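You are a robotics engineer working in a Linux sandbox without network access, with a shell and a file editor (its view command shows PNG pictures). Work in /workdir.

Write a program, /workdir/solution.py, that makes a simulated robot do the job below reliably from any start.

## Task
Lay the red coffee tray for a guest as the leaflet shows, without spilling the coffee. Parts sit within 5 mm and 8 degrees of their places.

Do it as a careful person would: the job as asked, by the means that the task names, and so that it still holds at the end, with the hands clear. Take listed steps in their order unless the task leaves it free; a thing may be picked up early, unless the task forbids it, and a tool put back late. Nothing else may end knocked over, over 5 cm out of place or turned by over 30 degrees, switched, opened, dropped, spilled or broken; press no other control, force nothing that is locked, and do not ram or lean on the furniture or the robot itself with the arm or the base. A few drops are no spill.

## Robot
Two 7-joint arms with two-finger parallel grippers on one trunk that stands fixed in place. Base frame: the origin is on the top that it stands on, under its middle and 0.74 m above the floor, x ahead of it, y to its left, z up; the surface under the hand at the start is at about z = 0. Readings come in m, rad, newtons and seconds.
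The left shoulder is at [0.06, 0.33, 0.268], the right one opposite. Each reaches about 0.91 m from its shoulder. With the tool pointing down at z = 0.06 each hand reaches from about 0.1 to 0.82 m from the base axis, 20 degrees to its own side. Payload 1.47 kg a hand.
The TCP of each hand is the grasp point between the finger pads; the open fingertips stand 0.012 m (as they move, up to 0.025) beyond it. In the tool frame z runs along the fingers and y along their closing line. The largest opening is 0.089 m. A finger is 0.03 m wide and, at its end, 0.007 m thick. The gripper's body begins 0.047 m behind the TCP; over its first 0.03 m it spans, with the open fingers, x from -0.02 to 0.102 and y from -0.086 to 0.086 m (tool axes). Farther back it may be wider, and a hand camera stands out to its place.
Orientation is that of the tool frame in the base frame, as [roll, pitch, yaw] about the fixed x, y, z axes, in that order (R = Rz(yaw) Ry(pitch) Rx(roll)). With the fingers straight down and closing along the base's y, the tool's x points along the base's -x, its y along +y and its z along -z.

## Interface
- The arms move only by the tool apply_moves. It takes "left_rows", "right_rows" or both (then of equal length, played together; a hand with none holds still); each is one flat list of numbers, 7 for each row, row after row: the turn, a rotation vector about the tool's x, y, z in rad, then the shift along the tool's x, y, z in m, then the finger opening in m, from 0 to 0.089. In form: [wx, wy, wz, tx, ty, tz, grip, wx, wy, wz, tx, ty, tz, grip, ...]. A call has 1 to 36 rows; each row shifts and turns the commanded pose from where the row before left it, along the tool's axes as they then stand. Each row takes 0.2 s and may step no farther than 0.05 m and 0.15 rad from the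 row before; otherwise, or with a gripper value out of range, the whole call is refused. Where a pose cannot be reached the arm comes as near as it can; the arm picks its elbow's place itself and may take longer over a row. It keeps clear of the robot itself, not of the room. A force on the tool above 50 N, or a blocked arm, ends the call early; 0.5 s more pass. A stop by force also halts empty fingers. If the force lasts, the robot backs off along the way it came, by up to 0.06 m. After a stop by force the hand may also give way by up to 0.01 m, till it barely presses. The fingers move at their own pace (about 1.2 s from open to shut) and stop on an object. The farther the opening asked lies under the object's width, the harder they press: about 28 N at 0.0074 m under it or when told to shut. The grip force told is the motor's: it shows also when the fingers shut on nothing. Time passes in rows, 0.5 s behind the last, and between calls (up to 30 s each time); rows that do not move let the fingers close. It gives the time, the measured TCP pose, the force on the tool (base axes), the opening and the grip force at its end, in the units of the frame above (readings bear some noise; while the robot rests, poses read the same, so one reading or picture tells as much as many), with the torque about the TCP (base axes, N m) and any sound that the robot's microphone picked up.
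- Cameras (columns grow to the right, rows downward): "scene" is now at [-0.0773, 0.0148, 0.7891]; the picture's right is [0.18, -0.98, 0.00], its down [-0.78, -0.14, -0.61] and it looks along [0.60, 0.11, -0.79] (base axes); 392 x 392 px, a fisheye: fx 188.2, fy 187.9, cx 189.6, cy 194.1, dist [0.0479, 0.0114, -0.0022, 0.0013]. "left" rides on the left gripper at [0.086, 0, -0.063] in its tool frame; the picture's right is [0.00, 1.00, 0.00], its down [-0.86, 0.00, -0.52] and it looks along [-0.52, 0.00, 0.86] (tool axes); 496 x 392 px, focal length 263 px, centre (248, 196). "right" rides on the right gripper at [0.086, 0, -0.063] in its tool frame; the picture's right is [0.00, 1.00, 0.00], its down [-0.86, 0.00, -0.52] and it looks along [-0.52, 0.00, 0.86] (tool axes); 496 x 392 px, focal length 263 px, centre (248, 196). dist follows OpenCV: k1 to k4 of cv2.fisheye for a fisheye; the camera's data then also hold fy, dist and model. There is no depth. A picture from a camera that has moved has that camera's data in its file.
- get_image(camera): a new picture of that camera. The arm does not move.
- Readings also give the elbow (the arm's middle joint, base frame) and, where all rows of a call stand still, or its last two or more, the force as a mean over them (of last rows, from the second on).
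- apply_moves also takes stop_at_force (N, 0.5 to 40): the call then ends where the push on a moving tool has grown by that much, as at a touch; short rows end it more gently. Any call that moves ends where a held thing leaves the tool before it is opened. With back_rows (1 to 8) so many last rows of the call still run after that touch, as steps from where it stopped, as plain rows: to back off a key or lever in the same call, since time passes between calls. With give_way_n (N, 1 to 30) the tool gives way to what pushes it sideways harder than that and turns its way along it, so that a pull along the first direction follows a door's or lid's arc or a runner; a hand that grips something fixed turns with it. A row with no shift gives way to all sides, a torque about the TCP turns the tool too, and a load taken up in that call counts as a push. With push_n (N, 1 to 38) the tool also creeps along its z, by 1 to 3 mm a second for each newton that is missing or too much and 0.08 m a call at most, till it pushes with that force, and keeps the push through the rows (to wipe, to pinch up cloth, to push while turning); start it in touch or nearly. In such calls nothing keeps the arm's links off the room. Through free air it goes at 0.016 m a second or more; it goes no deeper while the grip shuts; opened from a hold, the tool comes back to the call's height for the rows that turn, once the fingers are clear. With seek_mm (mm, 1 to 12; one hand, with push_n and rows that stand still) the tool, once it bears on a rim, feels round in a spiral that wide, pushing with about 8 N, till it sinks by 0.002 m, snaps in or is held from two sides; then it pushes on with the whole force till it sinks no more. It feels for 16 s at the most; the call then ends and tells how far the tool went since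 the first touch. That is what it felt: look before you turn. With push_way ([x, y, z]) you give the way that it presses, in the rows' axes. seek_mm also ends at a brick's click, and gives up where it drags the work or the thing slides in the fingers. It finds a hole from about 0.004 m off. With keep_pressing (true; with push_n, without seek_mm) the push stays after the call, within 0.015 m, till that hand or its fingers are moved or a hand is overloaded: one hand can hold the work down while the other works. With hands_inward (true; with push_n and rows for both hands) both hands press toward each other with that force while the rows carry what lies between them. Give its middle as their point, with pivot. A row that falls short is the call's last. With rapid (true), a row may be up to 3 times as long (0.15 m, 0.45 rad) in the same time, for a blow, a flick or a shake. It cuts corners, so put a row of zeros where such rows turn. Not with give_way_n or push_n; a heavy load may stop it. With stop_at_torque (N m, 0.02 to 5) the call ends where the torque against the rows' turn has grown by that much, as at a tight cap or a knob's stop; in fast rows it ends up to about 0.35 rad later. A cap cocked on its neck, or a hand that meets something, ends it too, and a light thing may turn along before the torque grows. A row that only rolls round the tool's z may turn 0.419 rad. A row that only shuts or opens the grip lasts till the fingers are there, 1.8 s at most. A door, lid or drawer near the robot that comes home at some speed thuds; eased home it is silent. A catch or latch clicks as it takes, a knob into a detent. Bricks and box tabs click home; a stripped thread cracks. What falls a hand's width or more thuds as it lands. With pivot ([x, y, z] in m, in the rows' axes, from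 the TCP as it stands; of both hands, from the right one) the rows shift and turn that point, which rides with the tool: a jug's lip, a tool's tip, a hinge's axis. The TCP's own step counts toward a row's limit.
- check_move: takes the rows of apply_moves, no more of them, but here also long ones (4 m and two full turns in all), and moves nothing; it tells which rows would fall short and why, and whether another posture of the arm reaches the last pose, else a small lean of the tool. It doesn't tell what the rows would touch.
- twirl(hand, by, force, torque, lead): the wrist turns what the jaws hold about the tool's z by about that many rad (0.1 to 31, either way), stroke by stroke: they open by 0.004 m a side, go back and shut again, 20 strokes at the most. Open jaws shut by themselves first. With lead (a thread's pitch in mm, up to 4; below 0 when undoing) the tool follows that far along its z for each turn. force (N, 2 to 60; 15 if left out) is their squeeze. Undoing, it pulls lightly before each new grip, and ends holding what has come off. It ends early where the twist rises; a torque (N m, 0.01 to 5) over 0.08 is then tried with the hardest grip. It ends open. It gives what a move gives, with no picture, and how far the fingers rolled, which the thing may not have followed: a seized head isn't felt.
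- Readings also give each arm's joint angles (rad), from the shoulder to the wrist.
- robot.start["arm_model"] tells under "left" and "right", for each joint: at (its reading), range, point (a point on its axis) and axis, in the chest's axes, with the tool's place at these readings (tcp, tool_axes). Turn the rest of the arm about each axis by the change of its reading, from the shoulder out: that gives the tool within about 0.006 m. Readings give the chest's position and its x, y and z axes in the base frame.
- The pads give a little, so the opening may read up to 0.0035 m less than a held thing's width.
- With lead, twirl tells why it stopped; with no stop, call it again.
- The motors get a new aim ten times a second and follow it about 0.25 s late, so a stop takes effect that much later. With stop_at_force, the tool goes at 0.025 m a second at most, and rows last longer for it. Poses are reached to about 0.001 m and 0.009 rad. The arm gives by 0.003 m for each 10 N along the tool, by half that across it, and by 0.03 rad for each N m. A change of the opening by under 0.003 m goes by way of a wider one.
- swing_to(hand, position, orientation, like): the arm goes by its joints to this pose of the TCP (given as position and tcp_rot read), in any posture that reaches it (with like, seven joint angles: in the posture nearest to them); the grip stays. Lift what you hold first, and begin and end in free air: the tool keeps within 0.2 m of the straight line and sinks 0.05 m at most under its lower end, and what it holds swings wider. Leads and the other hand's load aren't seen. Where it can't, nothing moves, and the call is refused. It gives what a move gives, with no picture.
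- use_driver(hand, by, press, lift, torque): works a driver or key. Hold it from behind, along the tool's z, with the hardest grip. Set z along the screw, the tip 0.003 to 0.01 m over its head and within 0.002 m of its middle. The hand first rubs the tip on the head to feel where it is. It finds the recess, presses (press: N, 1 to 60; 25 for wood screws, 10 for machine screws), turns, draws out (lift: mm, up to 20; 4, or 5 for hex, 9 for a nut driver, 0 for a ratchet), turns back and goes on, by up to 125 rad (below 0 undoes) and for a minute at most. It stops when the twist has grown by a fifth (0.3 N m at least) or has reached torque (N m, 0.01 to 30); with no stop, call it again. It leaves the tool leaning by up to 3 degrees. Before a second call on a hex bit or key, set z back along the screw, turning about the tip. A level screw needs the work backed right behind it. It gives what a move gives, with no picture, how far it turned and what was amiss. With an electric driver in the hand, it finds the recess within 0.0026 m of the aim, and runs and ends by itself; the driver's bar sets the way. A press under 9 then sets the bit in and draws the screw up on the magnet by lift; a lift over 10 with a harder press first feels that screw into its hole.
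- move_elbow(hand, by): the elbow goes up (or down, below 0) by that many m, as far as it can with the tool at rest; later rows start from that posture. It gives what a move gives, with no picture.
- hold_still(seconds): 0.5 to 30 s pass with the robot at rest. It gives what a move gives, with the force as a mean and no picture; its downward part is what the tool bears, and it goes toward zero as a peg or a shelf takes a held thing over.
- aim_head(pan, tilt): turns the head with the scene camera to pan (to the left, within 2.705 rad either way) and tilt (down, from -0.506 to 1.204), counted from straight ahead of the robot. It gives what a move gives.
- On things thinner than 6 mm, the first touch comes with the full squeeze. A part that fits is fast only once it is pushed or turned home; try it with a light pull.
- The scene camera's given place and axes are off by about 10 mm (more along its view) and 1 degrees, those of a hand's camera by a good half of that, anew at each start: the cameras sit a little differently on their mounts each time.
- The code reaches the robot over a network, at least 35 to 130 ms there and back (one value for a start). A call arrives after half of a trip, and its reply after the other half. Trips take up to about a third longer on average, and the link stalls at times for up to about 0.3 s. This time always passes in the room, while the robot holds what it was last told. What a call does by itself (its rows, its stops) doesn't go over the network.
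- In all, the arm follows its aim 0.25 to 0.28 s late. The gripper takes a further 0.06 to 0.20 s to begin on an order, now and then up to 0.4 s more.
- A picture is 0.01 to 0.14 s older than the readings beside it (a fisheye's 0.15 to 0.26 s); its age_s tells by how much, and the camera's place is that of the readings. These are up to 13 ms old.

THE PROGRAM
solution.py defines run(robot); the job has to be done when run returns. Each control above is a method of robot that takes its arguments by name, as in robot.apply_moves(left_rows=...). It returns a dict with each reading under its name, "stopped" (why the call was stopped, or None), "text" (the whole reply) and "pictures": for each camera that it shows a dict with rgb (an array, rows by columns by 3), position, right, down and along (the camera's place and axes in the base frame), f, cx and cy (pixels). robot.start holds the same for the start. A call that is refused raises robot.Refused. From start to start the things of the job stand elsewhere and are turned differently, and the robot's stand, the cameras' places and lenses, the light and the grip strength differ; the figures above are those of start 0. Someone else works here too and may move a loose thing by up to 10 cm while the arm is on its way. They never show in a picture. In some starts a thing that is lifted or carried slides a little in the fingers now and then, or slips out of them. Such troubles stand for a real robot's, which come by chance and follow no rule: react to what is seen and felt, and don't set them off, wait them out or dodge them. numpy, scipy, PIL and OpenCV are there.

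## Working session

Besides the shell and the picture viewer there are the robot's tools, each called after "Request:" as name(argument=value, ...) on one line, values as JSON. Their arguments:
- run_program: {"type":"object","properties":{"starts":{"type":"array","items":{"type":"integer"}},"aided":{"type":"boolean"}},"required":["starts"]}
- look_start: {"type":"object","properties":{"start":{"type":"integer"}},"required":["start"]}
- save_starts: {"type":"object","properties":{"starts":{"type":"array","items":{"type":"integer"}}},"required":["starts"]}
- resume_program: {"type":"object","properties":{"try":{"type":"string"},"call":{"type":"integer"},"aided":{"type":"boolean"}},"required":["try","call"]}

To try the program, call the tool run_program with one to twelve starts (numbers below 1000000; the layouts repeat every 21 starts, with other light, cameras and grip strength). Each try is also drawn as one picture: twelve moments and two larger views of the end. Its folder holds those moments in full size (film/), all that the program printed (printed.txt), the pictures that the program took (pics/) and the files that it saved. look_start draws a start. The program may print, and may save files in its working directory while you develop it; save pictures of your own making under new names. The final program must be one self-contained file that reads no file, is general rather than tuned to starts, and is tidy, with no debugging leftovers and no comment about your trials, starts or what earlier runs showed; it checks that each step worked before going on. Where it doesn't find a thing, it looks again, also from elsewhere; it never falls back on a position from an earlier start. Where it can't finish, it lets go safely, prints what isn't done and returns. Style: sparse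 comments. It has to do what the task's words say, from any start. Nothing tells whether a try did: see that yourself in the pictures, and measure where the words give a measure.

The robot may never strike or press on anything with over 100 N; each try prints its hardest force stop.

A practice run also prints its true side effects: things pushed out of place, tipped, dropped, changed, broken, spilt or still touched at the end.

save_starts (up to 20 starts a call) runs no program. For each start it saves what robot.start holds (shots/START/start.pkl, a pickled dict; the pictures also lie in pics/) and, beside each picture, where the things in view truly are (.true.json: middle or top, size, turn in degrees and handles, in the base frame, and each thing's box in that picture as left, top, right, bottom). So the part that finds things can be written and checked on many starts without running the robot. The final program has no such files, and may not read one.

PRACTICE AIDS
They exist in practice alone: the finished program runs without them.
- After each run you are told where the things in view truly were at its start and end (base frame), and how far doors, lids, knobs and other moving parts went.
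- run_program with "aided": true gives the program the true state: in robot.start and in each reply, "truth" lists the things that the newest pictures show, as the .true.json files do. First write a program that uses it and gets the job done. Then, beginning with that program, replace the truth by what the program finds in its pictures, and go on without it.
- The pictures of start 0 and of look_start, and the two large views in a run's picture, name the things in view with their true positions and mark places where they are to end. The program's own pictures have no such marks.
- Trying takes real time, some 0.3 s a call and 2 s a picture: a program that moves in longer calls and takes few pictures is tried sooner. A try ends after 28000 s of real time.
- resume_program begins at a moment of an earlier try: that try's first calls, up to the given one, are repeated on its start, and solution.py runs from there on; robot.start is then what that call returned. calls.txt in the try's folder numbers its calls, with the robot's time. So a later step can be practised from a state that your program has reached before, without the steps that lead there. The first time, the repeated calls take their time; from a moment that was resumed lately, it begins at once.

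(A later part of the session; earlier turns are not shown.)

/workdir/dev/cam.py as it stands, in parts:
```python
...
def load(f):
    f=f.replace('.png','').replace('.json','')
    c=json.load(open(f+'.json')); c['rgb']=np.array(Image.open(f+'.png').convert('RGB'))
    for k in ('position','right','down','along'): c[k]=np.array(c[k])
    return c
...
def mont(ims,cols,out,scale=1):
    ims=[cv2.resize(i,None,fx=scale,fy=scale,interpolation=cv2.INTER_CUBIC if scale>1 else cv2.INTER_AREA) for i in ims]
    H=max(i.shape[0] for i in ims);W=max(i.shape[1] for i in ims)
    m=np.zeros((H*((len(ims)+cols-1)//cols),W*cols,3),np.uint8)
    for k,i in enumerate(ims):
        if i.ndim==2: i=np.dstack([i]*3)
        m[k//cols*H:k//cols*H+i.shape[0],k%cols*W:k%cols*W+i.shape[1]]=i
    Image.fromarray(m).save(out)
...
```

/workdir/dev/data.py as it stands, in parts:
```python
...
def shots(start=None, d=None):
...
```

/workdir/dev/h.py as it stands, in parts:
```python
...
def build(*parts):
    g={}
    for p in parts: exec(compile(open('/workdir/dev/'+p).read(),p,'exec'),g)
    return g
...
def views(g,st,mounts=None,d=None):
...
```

```bash
cd /workdir && cat dev/p2_plan.py dev/h.py dev/sumr.py dev/show.sh dev/ed.py dev/cam.py; ls runs/018_start1 runs/018_start1/pics | head -30
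```

```text
# ---------------------------------------------------------------- planning

# Opening to come with, opening to let go, width of the part where it is held, height of the fingertips over its foot.
Jaws = namedtuple("Jaws", "wide loose held tips")
JAWS = {
    "saucer": Jaws(0.017, 0.018, 0.005, 0.010),
    "cup": Jaws(OPEN, OPEN, 0.083, 0.041),
    "milk": Jaws(0.054, 0.046, 0.0335, 0.021),
    "sugar": Jaws(0.054, 0.046, 0.0335, 0.012),
    "stirrer": Jaws(0.02, 0.014, 0.006, -0.004),
}
PINCH = np.radians(43)
DROOP = 0.034  # how far the saucer's free side may come to hang
# The part goes along route(shares) in the air, and from there down to `end`; `joints` are those for the grasp.
Plan = namedtuple("Plan", "arm joints grasp route end")


def grasps(name, lying):
    """Tool poses in the part's frame; those of one list can stand in for each other by the part's symmetry."""
    turns = np.radians(np.arange(0, 360, 10))
    reach = tip(JAWS[name].held)
    if name == "saucer":
        along, across = -np.array([np.cos(PINCH), 0, np.sin(PINCH)]), np.array([-np.sin(PINCH), 0, np.cos(PINCH)])
        p = np.array([0.064, 0, 0.0185]) + along * (0.012 - reach) + across * 0.003
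        rolls = [np.column_stack([np.cross(y, along), y, along]) for y in (across, -across)]
        return [[flat(0, 0, 0, a) @ Pose(p, R) for a in turns] for R in rolls]
    if name == "stirrer":
        tips = 0.0005 if lying else JAWS[name].tips
        leans = [rot([roll, 0, 0]) @ pointing_down(0) for roll in np.radians([0, 12, -12])]
        return [[flat(0, 0, 0, a) @ Pose(np.array([x, 0, 0.001]) - R[:, 2] * (reach + tips - 0.001), R)
                 for a in (0, np.pi) for R in leans] for x in (0, 0.008, -0.008, 0.03, -0.03, 0.055, -0.055)]
    poses = [Pose(UP * (JAWS[name].tips + reach), pointing_down(a)) for a in turns]
    if name == "sugar":
        return [poses[::2]]
    return [[g] for g in poses if name == "milk" or abs(g.R[0, 1]) < 0.55]


def awkwardness(name, grasp, end):
    """Of a finger near the handle or the spout, and of a stirrer held off its middle or laid askew."""
    if name == "stirrer":
        return 15 * abs(grasp.p[0]) + end.tilt
    facing = abs(grasp.R[0, 1]) if PERIOD[name] else 0.0
    return 0.3 * facing + 0.7 * (facing > 0.72)


def backed_off(name, pose):
    return pose.shifted(-0.022 * pose.R[:, 2]) if name == "saucer" else pose


def overlap(name):
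    """How far the fingers reach down beside the part."""
    return 0.007 if name == "stirrer" else ROUND[name][1] - JAWS[name].tips


def room(name, pose, width, things):
    """Above 0 where the hand fits at this grasp; 1 where it has plenty of room."""
    shape, poses = hand_shape(width), [pose, backed_off(name, pose)]
    fingers = shape[:, 2] > -0.047
    if name in ("saucer", "stirrer"):
        near = (gap(shape[fingers], [p.shifted(UP * 0.005) for p in poses], things) - 0.002) / 0.004
    else:
        near = gap(shape[fingers], poses, things) / 0.01
    return min(near, gap(shape[~fingers], poses, things) / 0.012, 1.0)


def arc(start, end, turn, bend, z, shares):
    middle = (start.p + end.p) / 2 + bend * np.cross(UP, unit((end.p - start.p) * [1, 1, 0] + 1e-6))
    return [flat(*((1 - s) ** 2 * start.p + 2 * s * (1 - s) * middle + s ** 2 * end.p)[:2], z, start.yaw + s * turn)
            for s in shares]


def lowest_route(name, arm, joints, grasp, start, end, things):
    """The lowest way, straight or bent round things, that hand, arm and part have room for; and its extra height."""
    droop = DROOP * (name == "saucer")
    part = np.pad(part_shape(name) - UP * droop, ((0, 0), (0, 1)))
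    hand = hand_shape(JAWS[name].held)
    load = np.vstack([part, np.column_stack([grasp.out(hand[:, :3]), hand[:, 3]])]) - [0, 0, 0.008, 0]
    lowest = max(start.p[2], end.p[2]) + max(droop + 0.016, overlap(name) + 0.003)
    short = wrap(end.yaw - start.yaw)

    def manages(route, things):
        poses = line(start, route([0])[0], (0.5, 1)) + route(np.linspace(0, 1, 18)) + [end]
        return arm.manages(joints, [pose @ grasp for pose in poses], things)

    bends = (0, 0.1, -0.1, 0.2, -0.2, 0.3, -0.3)
    for turn in (short, short - np.copysign(2 * np.pi, short)):
        ways = [bend for bend in bends if manages(partial(arc, start, end, turn, bend, lowest + 0.02), things)]
        for z in lowest + np.arange(0, 0.12, 0.008):
            for bend in ways:
                route = partial(arc, start, end, turn, bend, z)
                poses = route(np.linspace(0, 1, 36))
                on_table = max(pose.p[0] for pose in poses) <= max(start.p[0], end.p[0], 0.6) + 0.005
                if on_table and gap(load, poses, things) > 0.004 and manages(route, things):
                    return route, z - lowest
    return None, None


def plan(name, arms, start, goal, things):
    """The handiest way for one arm to take the part from start to goal, or None."""
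    def rate(arm, pose, space):
        joints, ease = arm.posture(pose, things) if space > 0 else (None, -1.0)
        return min(space, ease / 0.02), joints

    options, lying = [], name == "stirrer" and start.p[2] < 0.014
    for group in grasps(name, lying):
        picks = [(g, room(name, start @ g, JAWS[name].wide, things)) for g in group if not lying or g.R[2, 2] < -0.99]
        places = [(goal @ g, room(name, goal @ g, JAWS[name].loose, things)) for g in group]
        for arm in arms:
            ends = [(place, *rate(arm, place, space)) for place, space in places]
            ends = [end for end in ends if end[1] > 0]
            for g, space in picks if ends else []:
                first, q0 = rate(arm, start @ g, space)
                for place, last, q1 in ends if first > 0 else []:
                    end = place @ g.inverse()
                    worth = min(first, last) + 0.1 * (first + last) - awkwardness(name, g, end)
                    worth -= 0.03 * abs(q1 - q0).sum() + 0.02 * max(abs(q0[6]), abs(q1[6]))
                    options.append((worth, arm, q0, g, end))
    best, merit = None, -np.inf
    for worth, arm, joints, grasp, end in sorted(options, key=lambda option: -option[0])[:40]:
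        if worth <= merit:
            break
        route, extra_height = lowest_route(name, arm, joints, grasp, start, end, things)
        if route and worth - 4 * extra_height > merit:
            best, merit = Plan(arm, joints, grasp, route, end), worth - 4 * extra_height
    best and dbg("plan", name, best.arm.hand, len(options), round(merit, 2), np.round(best.route.args[2:], 3), best.joints.round(2), best.grasp.p.round(3))  # DEV
    return best


def plan_in_two(name, arms, start, goal, things):
    """The first half of a way by a free spot on the table, where the part can be taken anew."""
    spots = [flat(x, y, 0, start.yaw + turn) for x in (0.36, 0.46, 0.56) for y in np.arange(-0.4, 0.45, 0.05)
             for turn in (0, 1.5, -1.5)]
    spots = [spot for spot in spots if gap(part_shape(name), [spot.shifted(UP * 0.015)], things) > 0.014]
    for spot in sorted(spots, key=lambda spot: np.linalg.norm(spot.p - start.p))[:12]:
        first = plan(name, arms, start, spot, things)
        if first and plan(name, arms, first.end, goal, things):
            return first
    return None
"""offline harness"""
import sys, types, numpy as np, pickle
sys.path.insert(0,'/workdir/dev')
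import data
from cam import mont
def build(*parts):
    g={}
    for p in parts: exec(compile(open('/workdir/dev/'+p).read(),p,'exec'),g)
    return g
class FakeArm:
    def __init__(s,g,hand): s.hand=hand; s.mount=None
def views(g,st,mounts=None,d=None):
    arms={h:FakeArm(g,h) for h in ('left','right')}
    if mounts:
        for h in arms: arms[h].mount=g['Pose'](*mounts[h])
    out=[]
    for s in data.shots(st,d):
        a=arms[s['hand']]; a.pose=g['Pose'](s['p'],s['R']); a.width=s['width']
        if a.mount is None: a.mount=a.pose.inverse()@g['Pose'](s['pic']['position'],np.column_stack([s['pic'][k] for k in ('right','down','along')])); a.mount=g['Pose'](a.mount.p,g['rot'](g['rotvec'](a.mount.R))); a.given=a.mount
        v=g['View'](s['pic'],a); v.tag=s['tag']; v.raw=s['pic']['rgb']; v.info=s['truth']; v.start=st
        v.truth={n:g['true_pose'](n,t) for n,t in s['truth'].items()}
        out.append(v)
    return out,arms

import cv2
def draw(v,wires,pose,n=None,scale=3,edges=True,size=None,others=None):
    im=np.clip(v.channels[...,:3]*110,0,255).astype(np.uint8)
    uv=np.vstack([v.pixels(pose.out(w.points)) for w in wires]); c=np.round((uv.min(0)+uv.max(0))/2)
    n=n or int(min((uv.max(0)-uv.min(0)).max()+30,480))//2*2+1
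    if size: scale=size/n
    im=cv2.resize(cv2.getRectSubPix(im,(n,n),(float(c[0]),float(c[1]))),None,fx=scale,fy=scale,interpolation=cv2.INTER_CUBIC)
    def to(p): return (int(((p[0]-c[0]+n/2)*scale-.5)*16),int(((p[1]-c[1]+n/2)*scale-.5)*16))
    for w in wires:
        E=w.edges(v,pose,1,others)
        for e,P in zip(E,pose.out(w.points)):
            if not e[0]: continue
            for side in (w.sides if len(w.sides)==1 else (0,)):
                p=v.pixels(P+e[3:6]/np.linalg.norm(e[3:6])*side*w.radius)
                cv2.circle(im,to(p),20,(0,255,0) if abs(e[1])<0.9 and e[2]>0.5 else (255,0,255),-1,cv2.LINE_AA,4)
    return im
"""compact summary of dev runs: sumr.py <run prefix>"""
import sys,glob,re,pickle,numpy as np
sys.path.insert(0,'/workdir/dev')
from h import build
g=build('p1_motion.py','p0_dev.py')
for pre in sys.argv[1:]:
  for d in sorted(glob.glob(f'/workdir/runs/{pre}*'),key=lambda d:(d.split('_start')[0],int(d.split('start')[1]))):
    try: L=open(d+'/log.txt').read().split('\n')
    except FileNotFoundError: print(d,'no log',open(d+'/printed.txt').read()[-1500:]); continue
    S=pickle.load(open(d+'/shots.pkl','rb'))
    print('==',d.split('/')[-1],'|',open(d+'/printed.txt').read().strip().replace('\n',' / ')[:900])
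    print('   plans:',' '.join(f"{l.split()[1]}:{l.split()[2][0]}{l.split()[4]}" for l in L if l.startswith('plan')))
    T=S[-1]['truth'] if S else None
    if T:
        tray=g['true_pose']('tray',T['tray']); s=''
        for n,pl in g['PLACES'].items():
            o=(tray@g['flat'](*pl)).inverse()@g['true_pose'](n,T[n])
            s+=f" {n} {np.hypot(*o.p[:2])*1000:.1f}/z{o.p[2]*1000:.0f}/{np.degrees(g['wrap'](o.yaw,g['PERIOD'][n])):.0f}/t{T[n]['tilt']}"
        print('   true:',s)
    for l in L:
        w=l.split()
        if not w: continue
        m=re.search(r'seen ([\d.]+) met ([\d.]+)(?: err \[(.*?)\] (\S+))?',l)
        if m and w[0] in('locate','still','inspect','survey','calibrate'):
            seen,met=float(m[1]),float(m[2]); e=np.array(m[3].split(),float) if m[3] else np.zeros(3); ye=float(m[4] or 0)
            if w[0]=='still': odd=seen>(0.12 if w[1]=='tray' else 0.6) and (met<(0.75 if w[1]=='stirrer' else 0.36) or np.linalg.norm(e)>(2.2 if w[1]=='tray' else 4.5))
            elif w[0]=='survey': odd=np.linalg.norm(e)>5 or abs(ye)>8 or met<0.7
            else: odd=np.linalg.norm(e)>2.3 or abs(ye)>3.5 or met<0.7 or seen<0.53
            if odd: print('   ?',re.sub(' +',' ',l)[:170])
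        elif w[0] in ('tight','again','hang'): print('   .',re.sub(' +',' ',l)[:150])
        elif w[0]=='off' and 'tilt' not in l:
            v=np.array(re.findall(r'-?[\d.]+',l.split(None,2)[2]),float)
            if 2.6<np.linalg.norm(v[:3])<20 or np.linalg.norm(v[:3])<20 and abs(v[3:]).max()>3.6: print('   ?',re.sub(' +',' ',l))
        elif 'F[' in l:
            F=np.array(re.search(r'F\[(.*?)\]',l)[1].split(),float)
            if np.linalg.norm(F)>9 or 'stopped' in l and 'put' not in w[2] or 'left the tool' in l or 'sound' in l or 'hear' in l: print('   !',re.sub(' +',' ',re.sub(r'q\[.*?\]','',l))[:260])
#!/bin/bash
# show.sh run from to : compact log between two times
grep -v picture /workdir/runs/$1/log.txt | sed -e 's/  */ /g' -e 's/play<//' -e 's/follow<//' | awk -v a=$2 -v b=$3 '{if ($1+0>0) t=$1+0; if (t>=a && t<=b) print}' | cut -c1-${4:-210}
def sub(f,pairs):
    f='/workdir/dev/'+f; s=open(f).read()
    for a,b in pairs:
        assert s.count(a)==1,(f,a,s.count(a))
        s=s.replace(a,b)
    open(f,'w').write(s)
import json, numpy as np, cv2
from PIL import Image
def load(f):
    f=f.replace('.png','').replace('.json','')
    c=json.load(open(f+'.json')); c['rgb']=np.array(Image.open(f+'.png').convert('RGB'))
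    for k in ('position','right','down','along'): c[k]=np.array(c[k])
    return c
def ray(c,u,v):
    d=c['along']+c['right']*(u-c['cx'])/c['f']+c['down']*(v-c['cy'])/c['f']; return d/np.linalg.norm(d)
def onz(c,u,v,z):
    d=ray(c,u,v); return c['position']+d*(z-c['position'][2])/d[2]
def tri(obs):
    A=np.zeros((3,3));b=np.zeros(3)
    for c,u,v in obs:
        d=ray(c,u,v);M=np.eye(3)-np.outer(d,d);A+=M;b+=M@c['position']
    return np.linalg.solve(A,b)
def proj(c,P):
    d=np.asarray(P)-c['position']; z=d@c['along']
    return np.stack([c['cx']+c['f']*(d@c['right'])/z,c['cy']+c['f']*(d@c['down'])/z],-1)
def mont(ims,cols,out,scale=1):
    ims=[cv2.resize(i,None,fx=scale,fy=scale,interpolation=cv2.INTER_CUBIC if scale>1 else cv2.INTER_AREA) for i in ims]
    H=max(i.shape[0] for i in ims);W=max(i.shape[1] for i in ims)
    m=np.zeros((H*((len(ims)+cols-1)//cols),W*cols,3),np.uint8)
    for k,i in enumerate(ims):
        if i.ndim==2: i=np.dstack([i]*3)
        m[k//cols*H:k//cols*H+i.shape[0],k%cols*W:k%cols*W+i.shape[1]]=i
    Image.fromarray(m).save(out)
def ortho(c,xy,yaw,z,half,res,img=None):
    n=int(round(half/res)); g=np.arange(-n,n+1)*res
    X,Y=np.meshgrid(g,-g); co,si=np.cos(yaw),np.sin(yaw)
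    P=np.stack([xy[0]+co*X-si*Y,xy[1]+si*X+co*Y,np.full_like(X,z)],-1)
    uv=proj(c,P).astype(np.float32)
    return cv2.remap(c['rgb'] if img is None else img,uv[...,0]-.5,uv[...,1]-.5,cv2.INTER_CUBIC)
runs/018_start1:
calls.txt
film
film.png
log.txt
pics
printed.txt
shots.pkl
solution.py

runs/018_start1/pics:
000_left.json
000_left.png
000_right.json
000_right.png
000_scene.json
000_scene.png
006_right.json
006_right.png
010_left.json
010_left.png
012_left.json
012_left.png
015_left.json
015_left.png
017_left.json
017_left.png
019_left.json
019_left.png
022_left.json
```

```bash
cd /workdir && dev/show.sh 018_start1 60 290 230 | sed -e 's/q\[[^]]*\]//' | grep -v "swing<travel\|move<travel" | cut -c1-200
```

```text
 locate saucer p[ 0.5424 -0.3133 0.0053] yaw -0.0 tilt 0.0 seen 1.00 met 0.70 err [ 0.4 0.7 -0.7] -0.0 true tilt 1
 still cup p[ 0.3999 -0.3865 0.0055] yaw -68.9 tilt 0.0 seen 0.82 met 0.85 err [0.5 0.5 1. ] 4.1 true tilt 0
 off saucer [-105.9 -221.3 0.3] [-0. 0.]
plan saucer right 276 0.97 [0.968 0.1 0.063] [ 0.1 0.94 -0.65 1.48 1. 1.7 -1.19] [ 0.024 -0.067 0.029]
 79.1 r move p[ 0.5715 -0.3957 0.1494] e[-0.7 -0.4 -0.2]  F[-0.5 0.7 -0.9] w0.0889 g0.1 ([0.542, -0.314, 0.016], 95.0, 1) 
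 80.8 r move p[ 0.5718 -0.3963 0.0711] e[-0.4 -1. -0.5]  F[ 0.8 -1.1 -0.1] w0.0165 g0.0 ([0.542, -0.314, 0.016], 95.0, 1) 
 81.6 r set_grip<pick p[ 0.5718 -0.3961 0.0709] e[-0.4 -0.8 -0.7]  F[ 0.5 1.2 -0.1] w0.0165 g0.2 ([0.542, -0.314, 0.016], 95.0, 1) 
 82.4 r settle<pick p[ 0.5729 -0.3959 0.0721] e[ 0.4 -1.2 -0.1]  F[ 0.5 -0.9 -0.4] w0.0165 g0.1 ([0.542, -0.314, 0.016], 95.0, 1) 
 83.2 r settle<pick p[ 0.5722 -0.3947 0.0718] e[ 0.1 -0.3 -0.1]  F[ 0. 0.2 -0.9] w0.0165 g0.0 ([0.542, -0.314, 0.016], 95.0, 1) 
 84.0 r settle<pick p[ 0.5723 -0.3947 0.0719] e[ 0.2 -0.1 0.1]  F[-0.3 -0.5 0.6] w0.0165 g0.0 ([0.542, -0.314, 0.016], 95.0, 1) 
 still saucer p[ 0.5394 -0.3109 0.0041] yaw -0.0 tilt 0.0 seen 0.84 met 0.64 err [-2.6 3.1 -1.9] -0.0 true tilt 1
 86.0 r move p[ 0.578 -0.4098 0.0862] e[ 0.4 -0. -0.6]  F[-0.9 0. -0.1] w0.0165 g0.1 ([0.542, -0.314, 0.016], 95.0, 1) 
 87.4 r move p[ 0.5778 -0.4097 0.111 ] e[0.2 0.1 0.2]  F[-0.2 -0.6 -0.4] w0.0165 g0.1 ([0.542, -0.314, 0.016], 95.0, 1) 
 88.2 r move p[ 0.5779 -0.4101 0.1296] e[ 0.3 -0.3 -0.4]  F[-0.9 -0.4 -0.2] w0.0165 g0.0 ([0.542, -0.314, 0.016], 95.0, 1) 
 89.2 r move p[ 0.5775 -0.4098 0.1597] e[-0.1 -0. -0.3]  F[-0.6 -0.2 0.1] w0.0722 g0.0 ([0.542, -0.314, 0.016], 95.0, 1) 
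 90.0 r set_grip<withdraw p[ 0.5775 -0.4098 0.1597] e[-0.1 -0. -0.3]  F[ 0. -0.1 -0.8] w0.0888 g0.1 ([0.542, -0.314, 0.016], 95.0, 1) 
 locate saucer p[ 0.5422 -0.3137 0.0049] yaw -0.0 tilt 0.0 seen 1.00 met 0.82 err [ 0.2 0.3 -1.1] -0.0 true tilt 1
 still cup p[ 0.3998 -0.3871 0.0053] yaw -68.8 tilt 0.0 seen 0.81 met 0.85 err [ 0.4 -0. 0.8] 4.2 true tilt 0
 off saucer [-106.3 -221.4 -0.1] [-0. 0.]
plan saucer right 276 0.97 [0.968 0.1 0.063] [ 0.1 0.94 -0.66 1.48 1. 1.7 -1.19] [ 0.024 -0.067 0.029]
 102.8 r move p[ 0.5724 -0.3958 0.1497] e[ 0.4 -0.1 0.5]  F[-0.4 0. 0.1] w0.0888 g0.0 ([0.542, -0.314, 0.016], 95.0, 1) 
 104.2 r move p[ 0.572 -0.3961 0.0705] e[-0. -0.4 -0.7]  F[0.4 0.1 0.5] w0.0169 g0.1 ([0.542, -0.314, 0.016], 95.0, 1) 
 105.0 r set_grip<pick p[ 0.5719 -0.3961 0.0709] e[-0.1 -0.4 -0.3]  F[-0.4 -0.3 0.9] w0.0169 g0.1 ([0.542, -0.314, 0.016], 95.0, 1) 
 107.1 r feel<pick p[ 0.5725 -0.3958 0.0491] e[ 0.5 -0.1 -0.1]  F[0.4 0. 0.1] w0.0169 g0.1 ([0.542, -0.314, 0.016], 95.0, 1) 
 109.1 r feel<pick p[ 0.5666 -0.3807 0.0343] e[ 0.1 -0.1 0.1]  F[ 0.4 0.3 -0.3] w0.0169 g0.1 ([0.542, -0.314, 0.016], 95.0, 1) 
 110.5 r set_grip<pick p[ 0.5659 -0.381 0.0361] e[-0.6 -0.4 1.9]  F[-2.8 1.3 3.1] w0.0059 g27.3 ([0.542, -0.314, 0.016], 94.0, 2) 
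 113.2 r move p[ 0.566 -0.3817 0.0953] e[ 0.4 -0.9 0.6]  F[-1. 0. -0.8] w0.0001 g23.0 ([0.542, -0.315, 0.016], 97.0, 1) stopped in row 9 (right hand): the held thing left the tool; the comma
 115.0 r move p[ 0.5716 -0.3967 0.11 ] e[ 0.2 0.1 -0.3]  F[ 0.2 0.4 -0.7] w0.0001 g22.9 ([0.542, -0.315, 0.016], 97.0, 1) 
 116.5 r move p[ 0.5714 -0.3966 0.1342] e[-0. 0.2 -0.1]  F[ 0.1 0.5 -0.8] w0.0001 g23.0 ([0.542, -0.315, 0.016], 97.0, 1) 
 117.5 r move p[ 0.5713 -0.3962 0.1596] e[-0.1 0.6 -0.4]  F[0.9 0.7 0. ] w0.0439 g0.1 ([0.542, -0.315, 0.016], 97.0, 1) 
 118.3 r set_grip<withdraw p[ 0.5715 -0.3962 0.1596] e[ 0.1 0.6 -0.4]  F[-0.1 -0.4 0.5] w0.0886 g0.0 ([0.542, -0.315, 0.016], 97.0, 1) 
 locate saucer p[ 0.5423 -0.3146 0.005 ] yaw -0.0 tilt 0.0 seen 1.00 met 0.78 err [ 0.3 0.4 -1. ] -0.0 true tilt 1
 still cup p[ 0.4002 -0.3868 0.0055] yaw -68.4 tilt 0.0 seen 0.82 met 0.86 err [0.9 0.2 1. ] 4.6 true tilt 0
 off saucer [-107. -222. -0.] [-0. 0.]
plan saucer right 276 0.97 [0.967 0.1 0.063] [ 0.1 0.95 -0.66 1.48 1. 1.7 -1.19] [ 0.024 -0.067 0.029]
 130.8 r move p[ 0.5719 -0.3971 0.1488] e[-0.3 -0.4 -0.5]  F[-0.7 -0.2 -0.9] w0.0886 g0.0 ([0.542, -0.315, 0.016], 97.0, 1) 
 132.2 r move p[ 0.5726 -0.3968 0.0702] e[ 0.4 -0.1 -1.1]  F[ 0. -0.3 -0.6] w0.0168 g0.1 ([0.542, -0.315, 0.016], 97.0, 1) 
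 133.0 r set_grip<pick p[ 0.5726 -0.3967 0.0702] e[ 0.4 -0. -1.1]  F[-1.2 0.6 0.7] w0.0168 g0.1 ([0.542, -0.315, 0.016], 97.0, 1) 
 133.8 r settle<pick p[ 0.5722 -0.3968 0.072 ] e[ 0.4 -0.2 -0.1]  F[-0.8 0.1 0.9] w0.0168 g0.1 ([0.542, -0.315, 0.016], 97.0, 1) 
 still saucer p[ 0.5399 -0.3128 0.0045] yaw -0.0 tilt 0.0 seen 0.84 met 0.71 err [-2.1 2.2 -1.5] -0.0 true tilt 1
 135.8 r move p[ 0.578 -0.4114 0.0866] e[ 0.7 0.3 -0.5]  F[-0.1 0.7 -0.6] w0.0168 g0.2 ([0.542, -0.315, 0.016], 97.0, 1) 
 137.2 r move p[ 0.5776 -0.4115 0.1112] e[0.3 0.2 0.1]  F[-0.3 0.2 0.6] w0.0168 g0.1 ([0.542, -0.315, 0.016], 97.0, 1) 
 138.0 r move p[ 0.5769 -0.4113 0.1295] e[-0.4 0.4 -0.5]  F[ 0. 0.2 -0.5] w0.0168 g0.1 ([0.542, -0.315, 0.016], 97.0, 1) 
 139.2 r move p[ 0.5778 -0.4119 0.16 ] e[ 0.5 -0.2 0. ]  F[ 0.5 -0.9 0.7] w0.0768 g0.1 ([0.542, -0.315, 0.016], 97.0, 1) 
 140.0 r set_grip<withdraw p[ 0.5773 -0.4119 0.1599] e[-0. -0.2 -0.1]  F[-0.3 -0.3 0. ] w0.0889 g0.0 ([0.542, -0.315, 0.016], 97.0, 1) 
 locate saucer p[ 0.5424 -0.3146 0.0046] yaw -0.0 tilt 0.0 seen 1.00 met 0.86 err [ 0.4 0.4 -1.4] -0.0 true tilt 1
 still cup p[ 0.4002 -0.3868 0.0052] yaw -69.5 tilt 0.0 seen 0.82 met 0.84 err [0.9 0.3 0.7] 3.5 true tilt 0
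 off saucer [-106.9 -222.1 -0.4] [-0. 0.]
plan saucer right 276 0.96 [0.968 0.1 0.063] [ 0.1 0.95 -0.66 1.48 1. 1.7 -1.19] [ 0.024 -0.067 0.029]
 152.6 r move p[ 0.5722 -0.3968 0.1485] e[-0.1 -0.2 -0.4]  F[ 0.1 -0.3 0. ] w0.0889 g0.1 ([0.542, -0.315, 0.016], 97.0, 1) 
 154.0 r move p[ 0.572 -0.3973 0.0702] e[-0.3 -0.7 -0.7]  F[ 0.4 -0.5 -0.1] w0.0169 g0.2 ([0.542, -0.315, 0.016], 97.0, 1) 
 154.8 r set_grip<pick p[ 0.5717 -0.3969 0.0706] e[-0.6 -0.3 -0.3]  F[-0.1 0.1 0.5] w0.0169 g0.0 ([0.542, -0.315, 0.016], 97.0, 1) 
 155.6 r settle<pick p[ 0.5728 -0.3968 0.0703] e[ 0.1 -0.4 -0.9]  F[ 0.4 -0.6 0. ] w0.0169 g0.0 ([0.542, -0.315, 0.016], 97.0, 1) 
 156.4 r settle<pick p[ 0.5728 -0.3969 0.0703] e[ 0.4 -0.6 -1.2]  F[-0.8 0.2 0.1] w0.0169 g0.1 ([0.542, -0.315, 0.016], 97.0, 1) 
 157.2 r settle<pick p[ 0.5726 -0.3958 0.0716] e[ 0.4 0.4 -0.2]  F[-0.4 -0.4 -0.2] w0.0169 g0.1 ([0.542, -0.315, 0.016], 97.0, 1) 
 159.2 r feel<pick p[ 0.5728 -0.3966 0.05 ] e[ 0.6 -0.4 0.2]  F[ 0.2 -0.5 -0.4] w0.0169 g0.1 ([0.542, -0.315, 0.016], 97.0, 1) 
 161.2 r feel<pick p[ 0.5668 -0.3812 0.0345] e[ 0.1 -0.1 -0.3]  F[ 0. -0.5 -0.9] w0.0169 g0.0 ([0.542, -0.315, 0.016], 97.0, 1) 
 162.7 r set_grip<pick p[ 0.5665 -0.3812 0.0358] e[-0.2 -0.1 1. ]  F[-0.9 0.2 3.4] w0.0057 g26.6 ([0.542, -0.315, 0.016], 96.0, 2) 
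 165.1 r move p[ 0.5663 -0.3813 0.0945] e[ 0.3 -0.3 -0.6]  F[-0.4 0.2 -0.9] w0.0045 g26.1 ([0.543, -0.315, 0.055], 95.0, 18) 
 170.1 r carry p[ 0.4885 -0.1193 0.0953] e[ 0.2 -0.6 0.2]  F[-0.6 0.3 -1.7] w0.0045 g25.8 ([0.421, -0.1, 0.056], 150.0, 18) 
 still tray p[ 0.4504 -0.088 0. ] yaw 55.1 tilt 0.0 seen 0.32 met 0.73 err [-0.6 0. 0. ] 0.1 true tilt 0
 171.6 r move p[ 0.4868 -0.1191 0.0675] e[-0.1 -0.7 0.4]  F[-0.1 0.4 -1.9] w0.0045 g26.1 ([0.419, -0.1, 0.028], 150.0, 18) 
 172.4 r settle<put p[ 0.4869 -0.1179 0.0672] e[ 0. -0.1 0.5]  F[ 0.5 0.2 -1.6] w0.0045 g26.3 ([0.419, -0.099, 0.028], 150.0, 18) 
 175.5 r feel<put p[ 0.4885 -0.1189 0.0382] e[ 1.6 -1.1 1.5]  F[ 4. -0.5 1.7] w0.0049 g26.3 ([0.416, -0.099, 0.016], 151.0, 0) 
 177.1 r set_grip<withdraw p[ 0.4884 -0.119 0.0382] e[ 1.5 -1.2 1.5]  F[ 1.1 0.1 -0.1] w0.0181 g0.0 ([0.416, -0.099, 0.015], 151.0, 0) 
 178.9 r move p[ 0.5029 -0.1217 0.0522] e[0.4 0.2 0.4]  F[-0.2 -0.2 -0.1] w0.0181 g0.0 ([0.416, -0.099, 0.015], 151.0, 0) 
 180.3 r move p[ 0.5024 -0.1226 0.0766] e[-0.1 -0.7 0.8]  F[ 0.3 -0.4 -0.9] w0.0181 g0.0 ([0.416, -0.099, 0.015], 151.0, 0) 
 181.5 r move p[ 0.5025 -0.1226 0.1305] e[ 0. -0.7 0.5]  F[-1. 0.1 -0.3] w0.0181 g0.1 ([0.416, -0.099, 0.015], 151.0, 0) 
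 182.7 r move p[ 0.5023 -0.1218 0.1603] e[-0.2 0.1 0.3]  F[ 0. 1. -0.7] w0.072 g0.1 ([0.416, -0.099, 0.015], 151.0, 0) 
 183.5 r set_grip<withdraw p[ 0.5024 -0.1219 0.1604] e[-0.1 -0. 0.4]  F[-0.7 0.2 0.6] w0.0888 g0.0 ([0.416, -0.099, 0.015], 151.0, 0) 
 locate saucer p[ 0.4157 -0.0994 0.0045] yaw 55.4 tilt 0.0 seen 1.00 met 0.98 err [-0.3 -0.4 -0.5] -0.0 true tilt 0
 still tray p[ 0.4489 -0.0875 0. ] yaw 55.0 tilt 0.0 seen 0.68 met 0.86 err [-0.1 -0.5 0. ] 0.0 true tilt 0
 off saucer [-1.7 4.4 -0.5] [-0. 0.]
plan saucer left 592 1.01 [0. 0. 0.055] [ 0.6 0.56 -0.12 2. 1.2 0.98 -0.85] [0.07 0.012 0.029]
 195.3 l move p[ 0.4515 -0.0195 0.1485] e[-0.5 0.6 -0.3]  F[-0.9 -0.6 0.2] w0.0887 g0.0 ([0.416, -0.099, 0.015], 151.0, 0) 
 196.7 l move p[ 0.4526 -0.0197 0.0703] e[ 0.6 0.4 -0.5]  F[ 0.7 -0.3 -0.2] w0.0168 g0.0 ([0.416, -0.099, 0.015], 151.0, 0) 
 197.5 l set_grip<pick p[ 0.4524 -0.0195 0.0704] e[ 0.4 0.6 -0.4]  F[-0.6 -0.3 -0.4] w0.0168 g0.0 ([0.416, -0.099, 0.015], 151.0, 0) 
 198.4 l settle<pick p[ 0.4524 -0.0195 0.0704] e[ 0.7 1. -0.7]  F[0.5 0.5 0.2] w0.0168 g0.1 ([0.416, -0.099, 0.015], 151.0, 0) 
 199.2 l settle<pick p[ 0.4514 -0.0206 0.0714] e[-0. 0.3 0. ]  F[0.4 0.1 0. ] w0.0168 g0.1 ([0.416, -0.099, 0.015], 151.0, 0) 
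 200.0 l settle<pick p[ 0.4515 -0.0205 0.0714] e[-0.1 0.2 0.3]  F[-0.1 0.7 -0.5] w0.0168 g0.1 ([0.416, -0.099, 0.015], 151.0, 0) 
 still saucer p[ 0.4164 -0.0989 0.0049] yaw 55.4 tilt 0.0 seen 0.82 met 0.95 err [ 0.4 0.1 -0.1] -0.0 true tilt 0
 202.1 l feel<pick p[ 0.4514 -0.0205 0.0483] e[-0.2 0.2 -0.8]  F[-0.5 -1. 0.9] w0.0168 g0.1 ([0.416, -0.099, 0.015], 151.0, 0) 
 204.1 l feel<pick p[ 0.4449 -0.0351 0.0346] e[-0.1 0.2 0.5]  F[ 0.1 -0.8 0.6] w0.0168 g0.0 ([0.416, -0.099, 0.015], 151.0, 0) 
 205.6 l set_grip<pick p[ 0.4448 -0.0352 0.0357] e[-0.2 0.1 1.6]  F[ 0.2 -0.1 2.4] w0.0058 g27.0 ([0.416, -0.1, 0.016], 151.0, 2) 
 207.8 l move p[ 0.444 -0.0351 0.0875] e[-0.3 0.2 0.6]  F[-0.1 -0.6 -1.8] w0.0045 g27.0 ([0.416, -0.098, 0.058], 151.0, 12) 
 208.6 l carry p[ 0.4485 -0.0359 0.0867] e[-0.4 0.5 -0.2]  F[-0.2 -0.3 -1.6] w0.0045 g26.5 ([0.421, -0.098, 0.057], 151.0, 12) 
 still tray p[ 0.4489 -0.0877 0. ] yaw 55.0 tilt 0.0 seen 0.48 met 0.62 err [-0.1 -0.7 0. ] -0.0 true tilt 0
 209.9 l move p[ 0.4487 -0.038 0.0662] e[ 0.4 -0.2 -0.7]  F[ 0.2 -0.2 -1.2] w0.0045 g26.6 ([0.421, -0.1, 0.037], 151.0, 12) 
 212.9 l feel<put p[ 0.4505 -0.0364 0.0403] e[2.2 1.4 3.4]  F[0.8 3.2 4.4] w0.0056 g27.0 ([0.421, -0.1, 0.018], 151.0, 5) 
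 215.0 l set_grip<withdraw p[ 0.45 -0.0366 0.0416] e[1.7 1.2 4.7]  F[-0.1 -0.7 0.3] w0.0181 g0.0 ([0.421, -0.1, 0.017], 150.0, 3) 
 216.8 l move p[ 0.455 -0.0226 0.0518] e[ 0. 0.5 -0.1]  F[ 0.3 -0.4 -0.1] w0.0181 g0.1 ([0.421, -0.1, 0.017], 150.0, 3) 
 218.2 l move p[ 0.4541 -0.023 0.0758] e[-0.9 0.1 -0.1]  F[ 0.3 -0.6 -0.9] w0.0181 g0.0 ([0.421, -0.1, 0.017], 150.0, 3) 
 219.4 l move p[ 0.4538 -0.0231 0.13 ] e[-1.2 0. 0. ]  F[-0.2 0. -0.5] w0.0181 g0.1 ([0.421, -0.1, 0.017], 150.0, 3) 
 221.0 l move p[ 0.4549 -0.0233 0.1605] e[-0.1 -0.2 0.5]  F[ 0.2 0. -0.4] w0.0889 g0.1 ([0.421, -0.1, 0.017], 150.0, 3) 
 221.8 l set_grip<withdraw p[ 0.4549 -0.0233 0.1603] e[-0.1 -0.2 0.3]  F[0.5 0.1 0.5] w0.0889 g0.1 ([0.421, -0.1, 0.017], 150.0, 3) 
 locate saucer p[ 0.4217 -0.0993 0.0056] yaw 55.4 tilt 0.0 seen 1.00 met 0.76 err [ 0.7 0.7 -1.4] -0.0 true tilt 3
 still tray p[ 0.449 -0.0875 0. ] yaw 55.1 tilt 0.0 seen 0.72 met 0.83 err [-0. 0.5 0. ] 0.1 true tilt 0
 off saucer [ 1.8 -0.4 0.6] [0. 0.]
 locate cup p[ 0.3994 -0.3876 0.0052] yaw -73.2 tilt 0.0 seen 1.00 met 0.83 err [ 0. -0.5 0.7] -0.2 true tilt 0
 off cup [ -96.4 -271.1 -3.8] [-88.6 0. ]
plan cup right 14 1.1 [1.546 0. 0.04 ] [ 0.6 -0.11 -0.79 2.69 -0.16 0.53 1.23] [0. 0. 0.055]
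 238.3 r move p[ 0.3988 -0.3881 0.0995] e[-0.6 -0.5 -1. ]  F[-0.1 -0.3 -0.2] w0.0888 g0.1 ([0.403, -0.399, 0.039], -73.0, 0) 
 239.2 r set_grip<pick p[ 0.399 -0.388 0.0999] e[-0.4 -0.4 -0.6]  F[-0.5 -0.3 -0.2] w0.0888 g0.0 ([0.403, -0.399, 0.039], -73.0, 0) 
 240.0 r settle<pick p[ 0.4 -0.3866 0.0999] e[ 0.3 0.6 -1.1]  F[-0.4 0.1 -0.1] w0.0888 g0.1 ([0.403, -0.399, 0.039], -73.0, 0) 
 240.8 r settle<pick p[ 0.3989 -0.3868 0.101 ] e[-0.4 1. -0.4]  F[-0.2 0.3 -0.2] w0.0888 g0.0 ([0.403, -0.399, 0.039], -73.0, 0) 
 241.6 r settle<pick p[ 0.3991 -0.388 0.1008] e[-0.4 0.1 -0.4]  F[ 1.3 0.8 -1.1] w0.0888 g0.1 ([0.403, -0.399, 0.039], -73.0, 0) 
 still cup p[ 0.3991 -0.3865 0.004 ] yaw -73.0 tilt 0.0 seen 1.00 met 0.87 err [-0.3 0.5 -0.5] -0.0 true tilt 0
 244.8 r feel<pick p[ 0.3997 -0.388 0.0618] e[0.2 0.1 0.6]  F[0.4 0.2 0.7] w0.0888 g0.2 ([0.403, -0.399, 0.039], -73.0, 0) 
 246.5 r set_grip<pick p[ 0.3998 -0.388 0.0619] e[0.3 0.1 0.7]  F[ 0.7 -0.4 0.2] w0.0828 g27.7 ([0.403, -0.399, 0.039], -73.0, 0) 
 248.1 r move p[ 0.3996 -0.3881 0.0969] e[0. 0.1 0.2]  F[-0.3 -0.7 -2.5] w0.0828 g27.5 ([0.403, -0.399, 0.075], -73.0, 0) 
 253.1 r carry p[ 0.4221 -0.0991 0.0969] e[0.5 0.6 0.2]  F[-0.1 0.5 -2.9] w0.0828 g26.9 ([0.433, -0.096, 0.074], 15.0, 0) 
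 still tray p[ 0.4488 -0.0875 0. ] yaw 55.2 tilt 0.0 seen 0.48 met 0.79 err [-0.2 0.5 0. ] 0.2 true tilt 0
 254.5 r move p[ 0.4216 -0.0993 0.0798] e[0. 0.4 1.1]  F[-0.3 0.3 -3.6] w0.0828 g27.1 ([0.433, -0.096, 0.057], 15.0, 0) 
 255.3 r settle<put p[ 0.4218 -0.0993 0.0785] e[0.1 0.8 0.6]  F[ 0.5 0.1 -3.8] w0.0828 g26.9 ([0.433, -0.096, 0.056], 15.0, 0) 
 257.6 r feel<put p[ 0.4219 -0.0998 0.0695] e[ 0.2 0.3 12.6]  F[ 0.5 -1.3 -3.3] w0.0828 g27.3 ([0.433, -0.097, 0.047], 15.0, 0) stopped in row 9 (right hand): the force on the tool changed by
 258.7 r set_grip<withdraw p[ 0.4222 -0.0997 0.0696] e[0.3 0.1 0.1]  F[-0.2 -0.1 0.1] w0.0886 g0.0 ([0.432, -0.097, 0.046], 15.0, 3) 
 260.7 r move p[ 0.4218 -0.1003 0.1116] e[-0.1 -0.5 0.1]  F[0.6 0.5 1.1] w0.0886 g0.0 ([0.432, -0.097, 0.046], 15.0, 3) 
 261.5 r move p[ 0.421 -0.1009 0.1301] e[-0.9 -1.1 0.1]  F[-0.8 0. 0.4] w0.0886 g0.0 ([0.432, -0.097, 0.046], 15.0, 3) 
 262.5 r move p[ 0.4211 -0.1003 0.1599] e[-0.8 -0.5 -0.1]  F[-0.6 -1.1 -0.3] w0.0886 g0.1 ([0.432, -0.097, 0.046], 15.0, 3) 
 263.3 r set_grip<withdraw p[ 0.421 -0.1003 0.1604] e[-0.9 -0.5 0.4]  F[-0.3 0.5 -0.3] w0.0886 g0.1 ([0.432, -0.097, 0.046], 15.0, 3) 
 locate cup p[ 0.4223 -0.0995 0.0119] yaw 15.2 tilt 3.3 seen 1.00 met 0.87 err [2.4 0.8 0.4] 0.2 true tilt 3
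 still tray p[ 0.4488 -0.0877 0. ] yaw 55.2 tilt 0.0 seen 0.71 met 0.84 err [-0.2 0.3 0. ] 0.2 true tilt 0
 still saucer p[ 0.4212 -0.0996 0.0049] yaw 55.4 tilt 0.0 seen 0.73 met 0.73 err [ 0.2 0.4 -2.1] -0.0 true tilt 3
 off cup [2.2 0.5 2.9] [-0.2 3.3]
plan cup right 27 1.19 [0.003 0. 0.043] [ 0.6 0.11 -0.03 2.45 -0.02 0.52 0.32] [0. 0. 0.055]
 272.7 r move p[ 0.4189 -0.1009 0.107 ] e[-0.4 -0.3 -0.1]  F[ 0.6 -0.1 -0.2] w0.0886 g0.0 ([0.432, -0.097, 0.046], 15.0, 3) 
 273.5 r set_grip<pick p[ 0.4188 -0.101 0.1073] e[-0.5 -0.4 0.2]  F[-0.1 -0.5 0.5] w0.0886 g0.1 ([0.432, -0.097, 0.046], 15.0, 3) 
 274.3 r settle<pick p[ 0.4201 -0.101 0.1075] e[ 0.3 -0.7 0.5]  F[0.2 0.1 0.3] w0.0886 g0.0 ([0.432, -0.097, 0.046], 15.0, 3) 
 275.1 r settle<pick p[ 0.4186 -0.1002 0.1061] e[-0.7 -0.1 -0.7]  F[ 0.4 -0.7 -0.3] w0.0886 g0.1 ([0.432, -0.097, 0.046], 15.0, 3) 
 275.9 r settle<pick p[ 0.4199 -0.0999 0.1073] e[0.3 0.4 0.1]  F[ 0.3 -1. 0.6] w0.0886 g0.1 ([0.432, -0.097, 0.046], 15.0, 3) 
 still cup p[ 0.4228 -0.0996 0.0116] yaw 15.5 tilt 3.3 seen 1.00 met 0.92 err [2.9 0.6 0.1] 0.5 true tilt 3
 279.1 r feel<pick p[ 0.4196 -0.0996 0.0677] e[-0. 0.7 0.5]  F[ 0. -0.7 -0.4] w0.0886 g0.0 ([0.432, -0.097, 0.046], 15.0, 3) 
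 280.9 r set_grip<pick p[ 0.4197 -0.0998 0.068 ] e[0.1 0.5 0.8]  F[-0.9 -1.1 0.9] w0.0826 g27.2 ([0.432, -0.096, 0.046], 15.0, 3) 
 282.5 r move p[ 0.4233 -0.0993 0.0995] e[ 0.4 -0. 0.4]  F[ 0.3 0.1 -2.6] w0.0826 g27.6 ([0.435, -0.096, 0.077], 15.0, 1) 
 283.3 r carry p[ 0.4217 -0.1 0.099 ] e[ 0.1 -0.3 -0.1]  F[-0.3 -0.1 -3.6] w0.0826 g27.4 ([0.433, -0.097, 0.077], 15.0, 1) 
 still tray p[ 0.4489 -0.0876 0. ] yaw 55.1 tilt 0.0 seen 0.48 met 0.85 err [-0.1 0.4 0. ] 0.1 true tilt 0
 284.7 r move p[ 0.4208 -0.0998 0.0783] e[-0.8 -0.1 0.1]  F[ 0.2 -0.1 -2.5] w0.0826 g26.7 ([0.432, -0.097, 0.056], 15.0, 1) 
 285.5 r settle<put p[ 0.4217 -0.0998 0.0783] e[-0.5 0. 0.2]  F[ 0.4 0. -3.2] w0.0826 g27.2 ([0.433, -0.097, 0.056], 15.0, 1) 
 287.9 r feel<put p[ 0.4222 -0.0995 0.069 ] e[-0. 0.3 11.9]  F[-0.6 0.1 -2.1] w0.0826 g26.8 ([0.433, -0.096, 0.047], 15.0, 0) stopped in row 9 (right hand): the force on the tool changed by as 
 289.1 r set_grip<withdraw p[ 0.4223 -0.0994 0.0691] e[0.1 0.1 0.1]  F[-0.1 -0.3 0. ] w0.0889 g0.2 ([0.432, -0.096, 0.046], 16.0, 3) 
```

```bash
cd /workdir && cat dev/data.py && cat > /tmp/t1.py <<'E'
import sys; sys.path.insert(0,'/workdir/dev')
from h import *
g=build('p1_motion.py','p0_dev.py','v0.py','v1.py','p2_plan.py')
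ims=[]
for st in (1,7,10,11,12,19):
    d=f'/workdir/runs/018_start{st}'
    V,arms=views(g,st,d=d); S=pickle.load(open(d+'/shots.pkl','rb'))
    for v,s in zip(V,S):
        if v.tag.startswith('saucer') and 'carry' in v.tag:
            print(st,v.tag,v.arm.hand,v.info['saucer'])
            ims.append(v.raw)
mont(ims,3,'/tmp/m.png')
E
python3 /tmp/t1.py
```

```text
import glob, pickle, os, sys, numpy as np
sys.path.insert(0, '/workdir/dev')
from cam import load, mont
RUNS = {int(d.split('start')[1]): d for d in sorted(glob.glob('/workdir/runs/01[012]_start*'))}
def shots(start=None, d=None):
    d = d or RUNS[start]
    S = pickle.load(open(d + '/shots.pkl', 'rb'))
    F = sorted(f for f in glob.glob(d + '/pics/*.png') if not os.path.basename(f).startswith('000'))
    assert len(F) == len(S), (len(F), len(S))
    for s, f in zip(S, F):
        s['pic'] = load(f); s['file'] = f
    return S
1 saucer carry<shift<lay right {'name': 'guest saucer', 'centre': [0.421, -0.1, 0.056], 'size': [0.13, 0.13, 0.02], 'yaw': 150.0, 'tilt': 18, 'foot_top_z': [0.022, 0.09]}
1 saucer carry<shift<lay left {'name': 'guest saucer', 'centre': [0.421, -0.098, 0.057], 'size': [0.13, 0.13, 0.02], 'yaw': 151.0, 'tilt': 12, 'foot_top_z': [0.033, 0.081]}
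7 saucer carry<shift<lay right {'name': 'guest saucer', 'centre': [0.534, 0.138, 0.062], 'size': [0.13, 0.13, 0.02], 'yaw': -57.0, 'tilt': 13, 'foot_top_z': [0.033, 0.091]}
10 saucer carry<shift<lay right {'name': 'guest saucer', 'centre': [0.422, -0.121, 0.062], 'size': [0.13, 0.13, 0.02], 'yaw': 166.0, 'tilt': 13, 'foot_top_z': [0.032, 0.093]}
11 saucer carry<shift<lay right {'name': 'guest saucer', 'centre': [0.506, -0.064, 0.06], 'size': [0.13, 0.13, 0.02], 'yaw': 175.0, 'tilt': 13, 'foot_top_z': [0.03, 0.09]}
12 saucer carry<shift<lay right {'name': 'guest saucer', 'centre': [0.464, -0.038, 0.063], 'size': [0.13, 0.13, 0.02], 'yaw': 110.0, 'tilt': 13, 'foot_top_z': [0.034, 0.091]}
19 saucer carry<shift<lay right {'name': 'guest saucer', 'centre': [0.447, 0.031, 0.065], 'size': [0.13, 0.13, 0.02], 'yaw': -103.0, 'tilt': 12, 'foot_top_z': [0.037, 0.092]}
```

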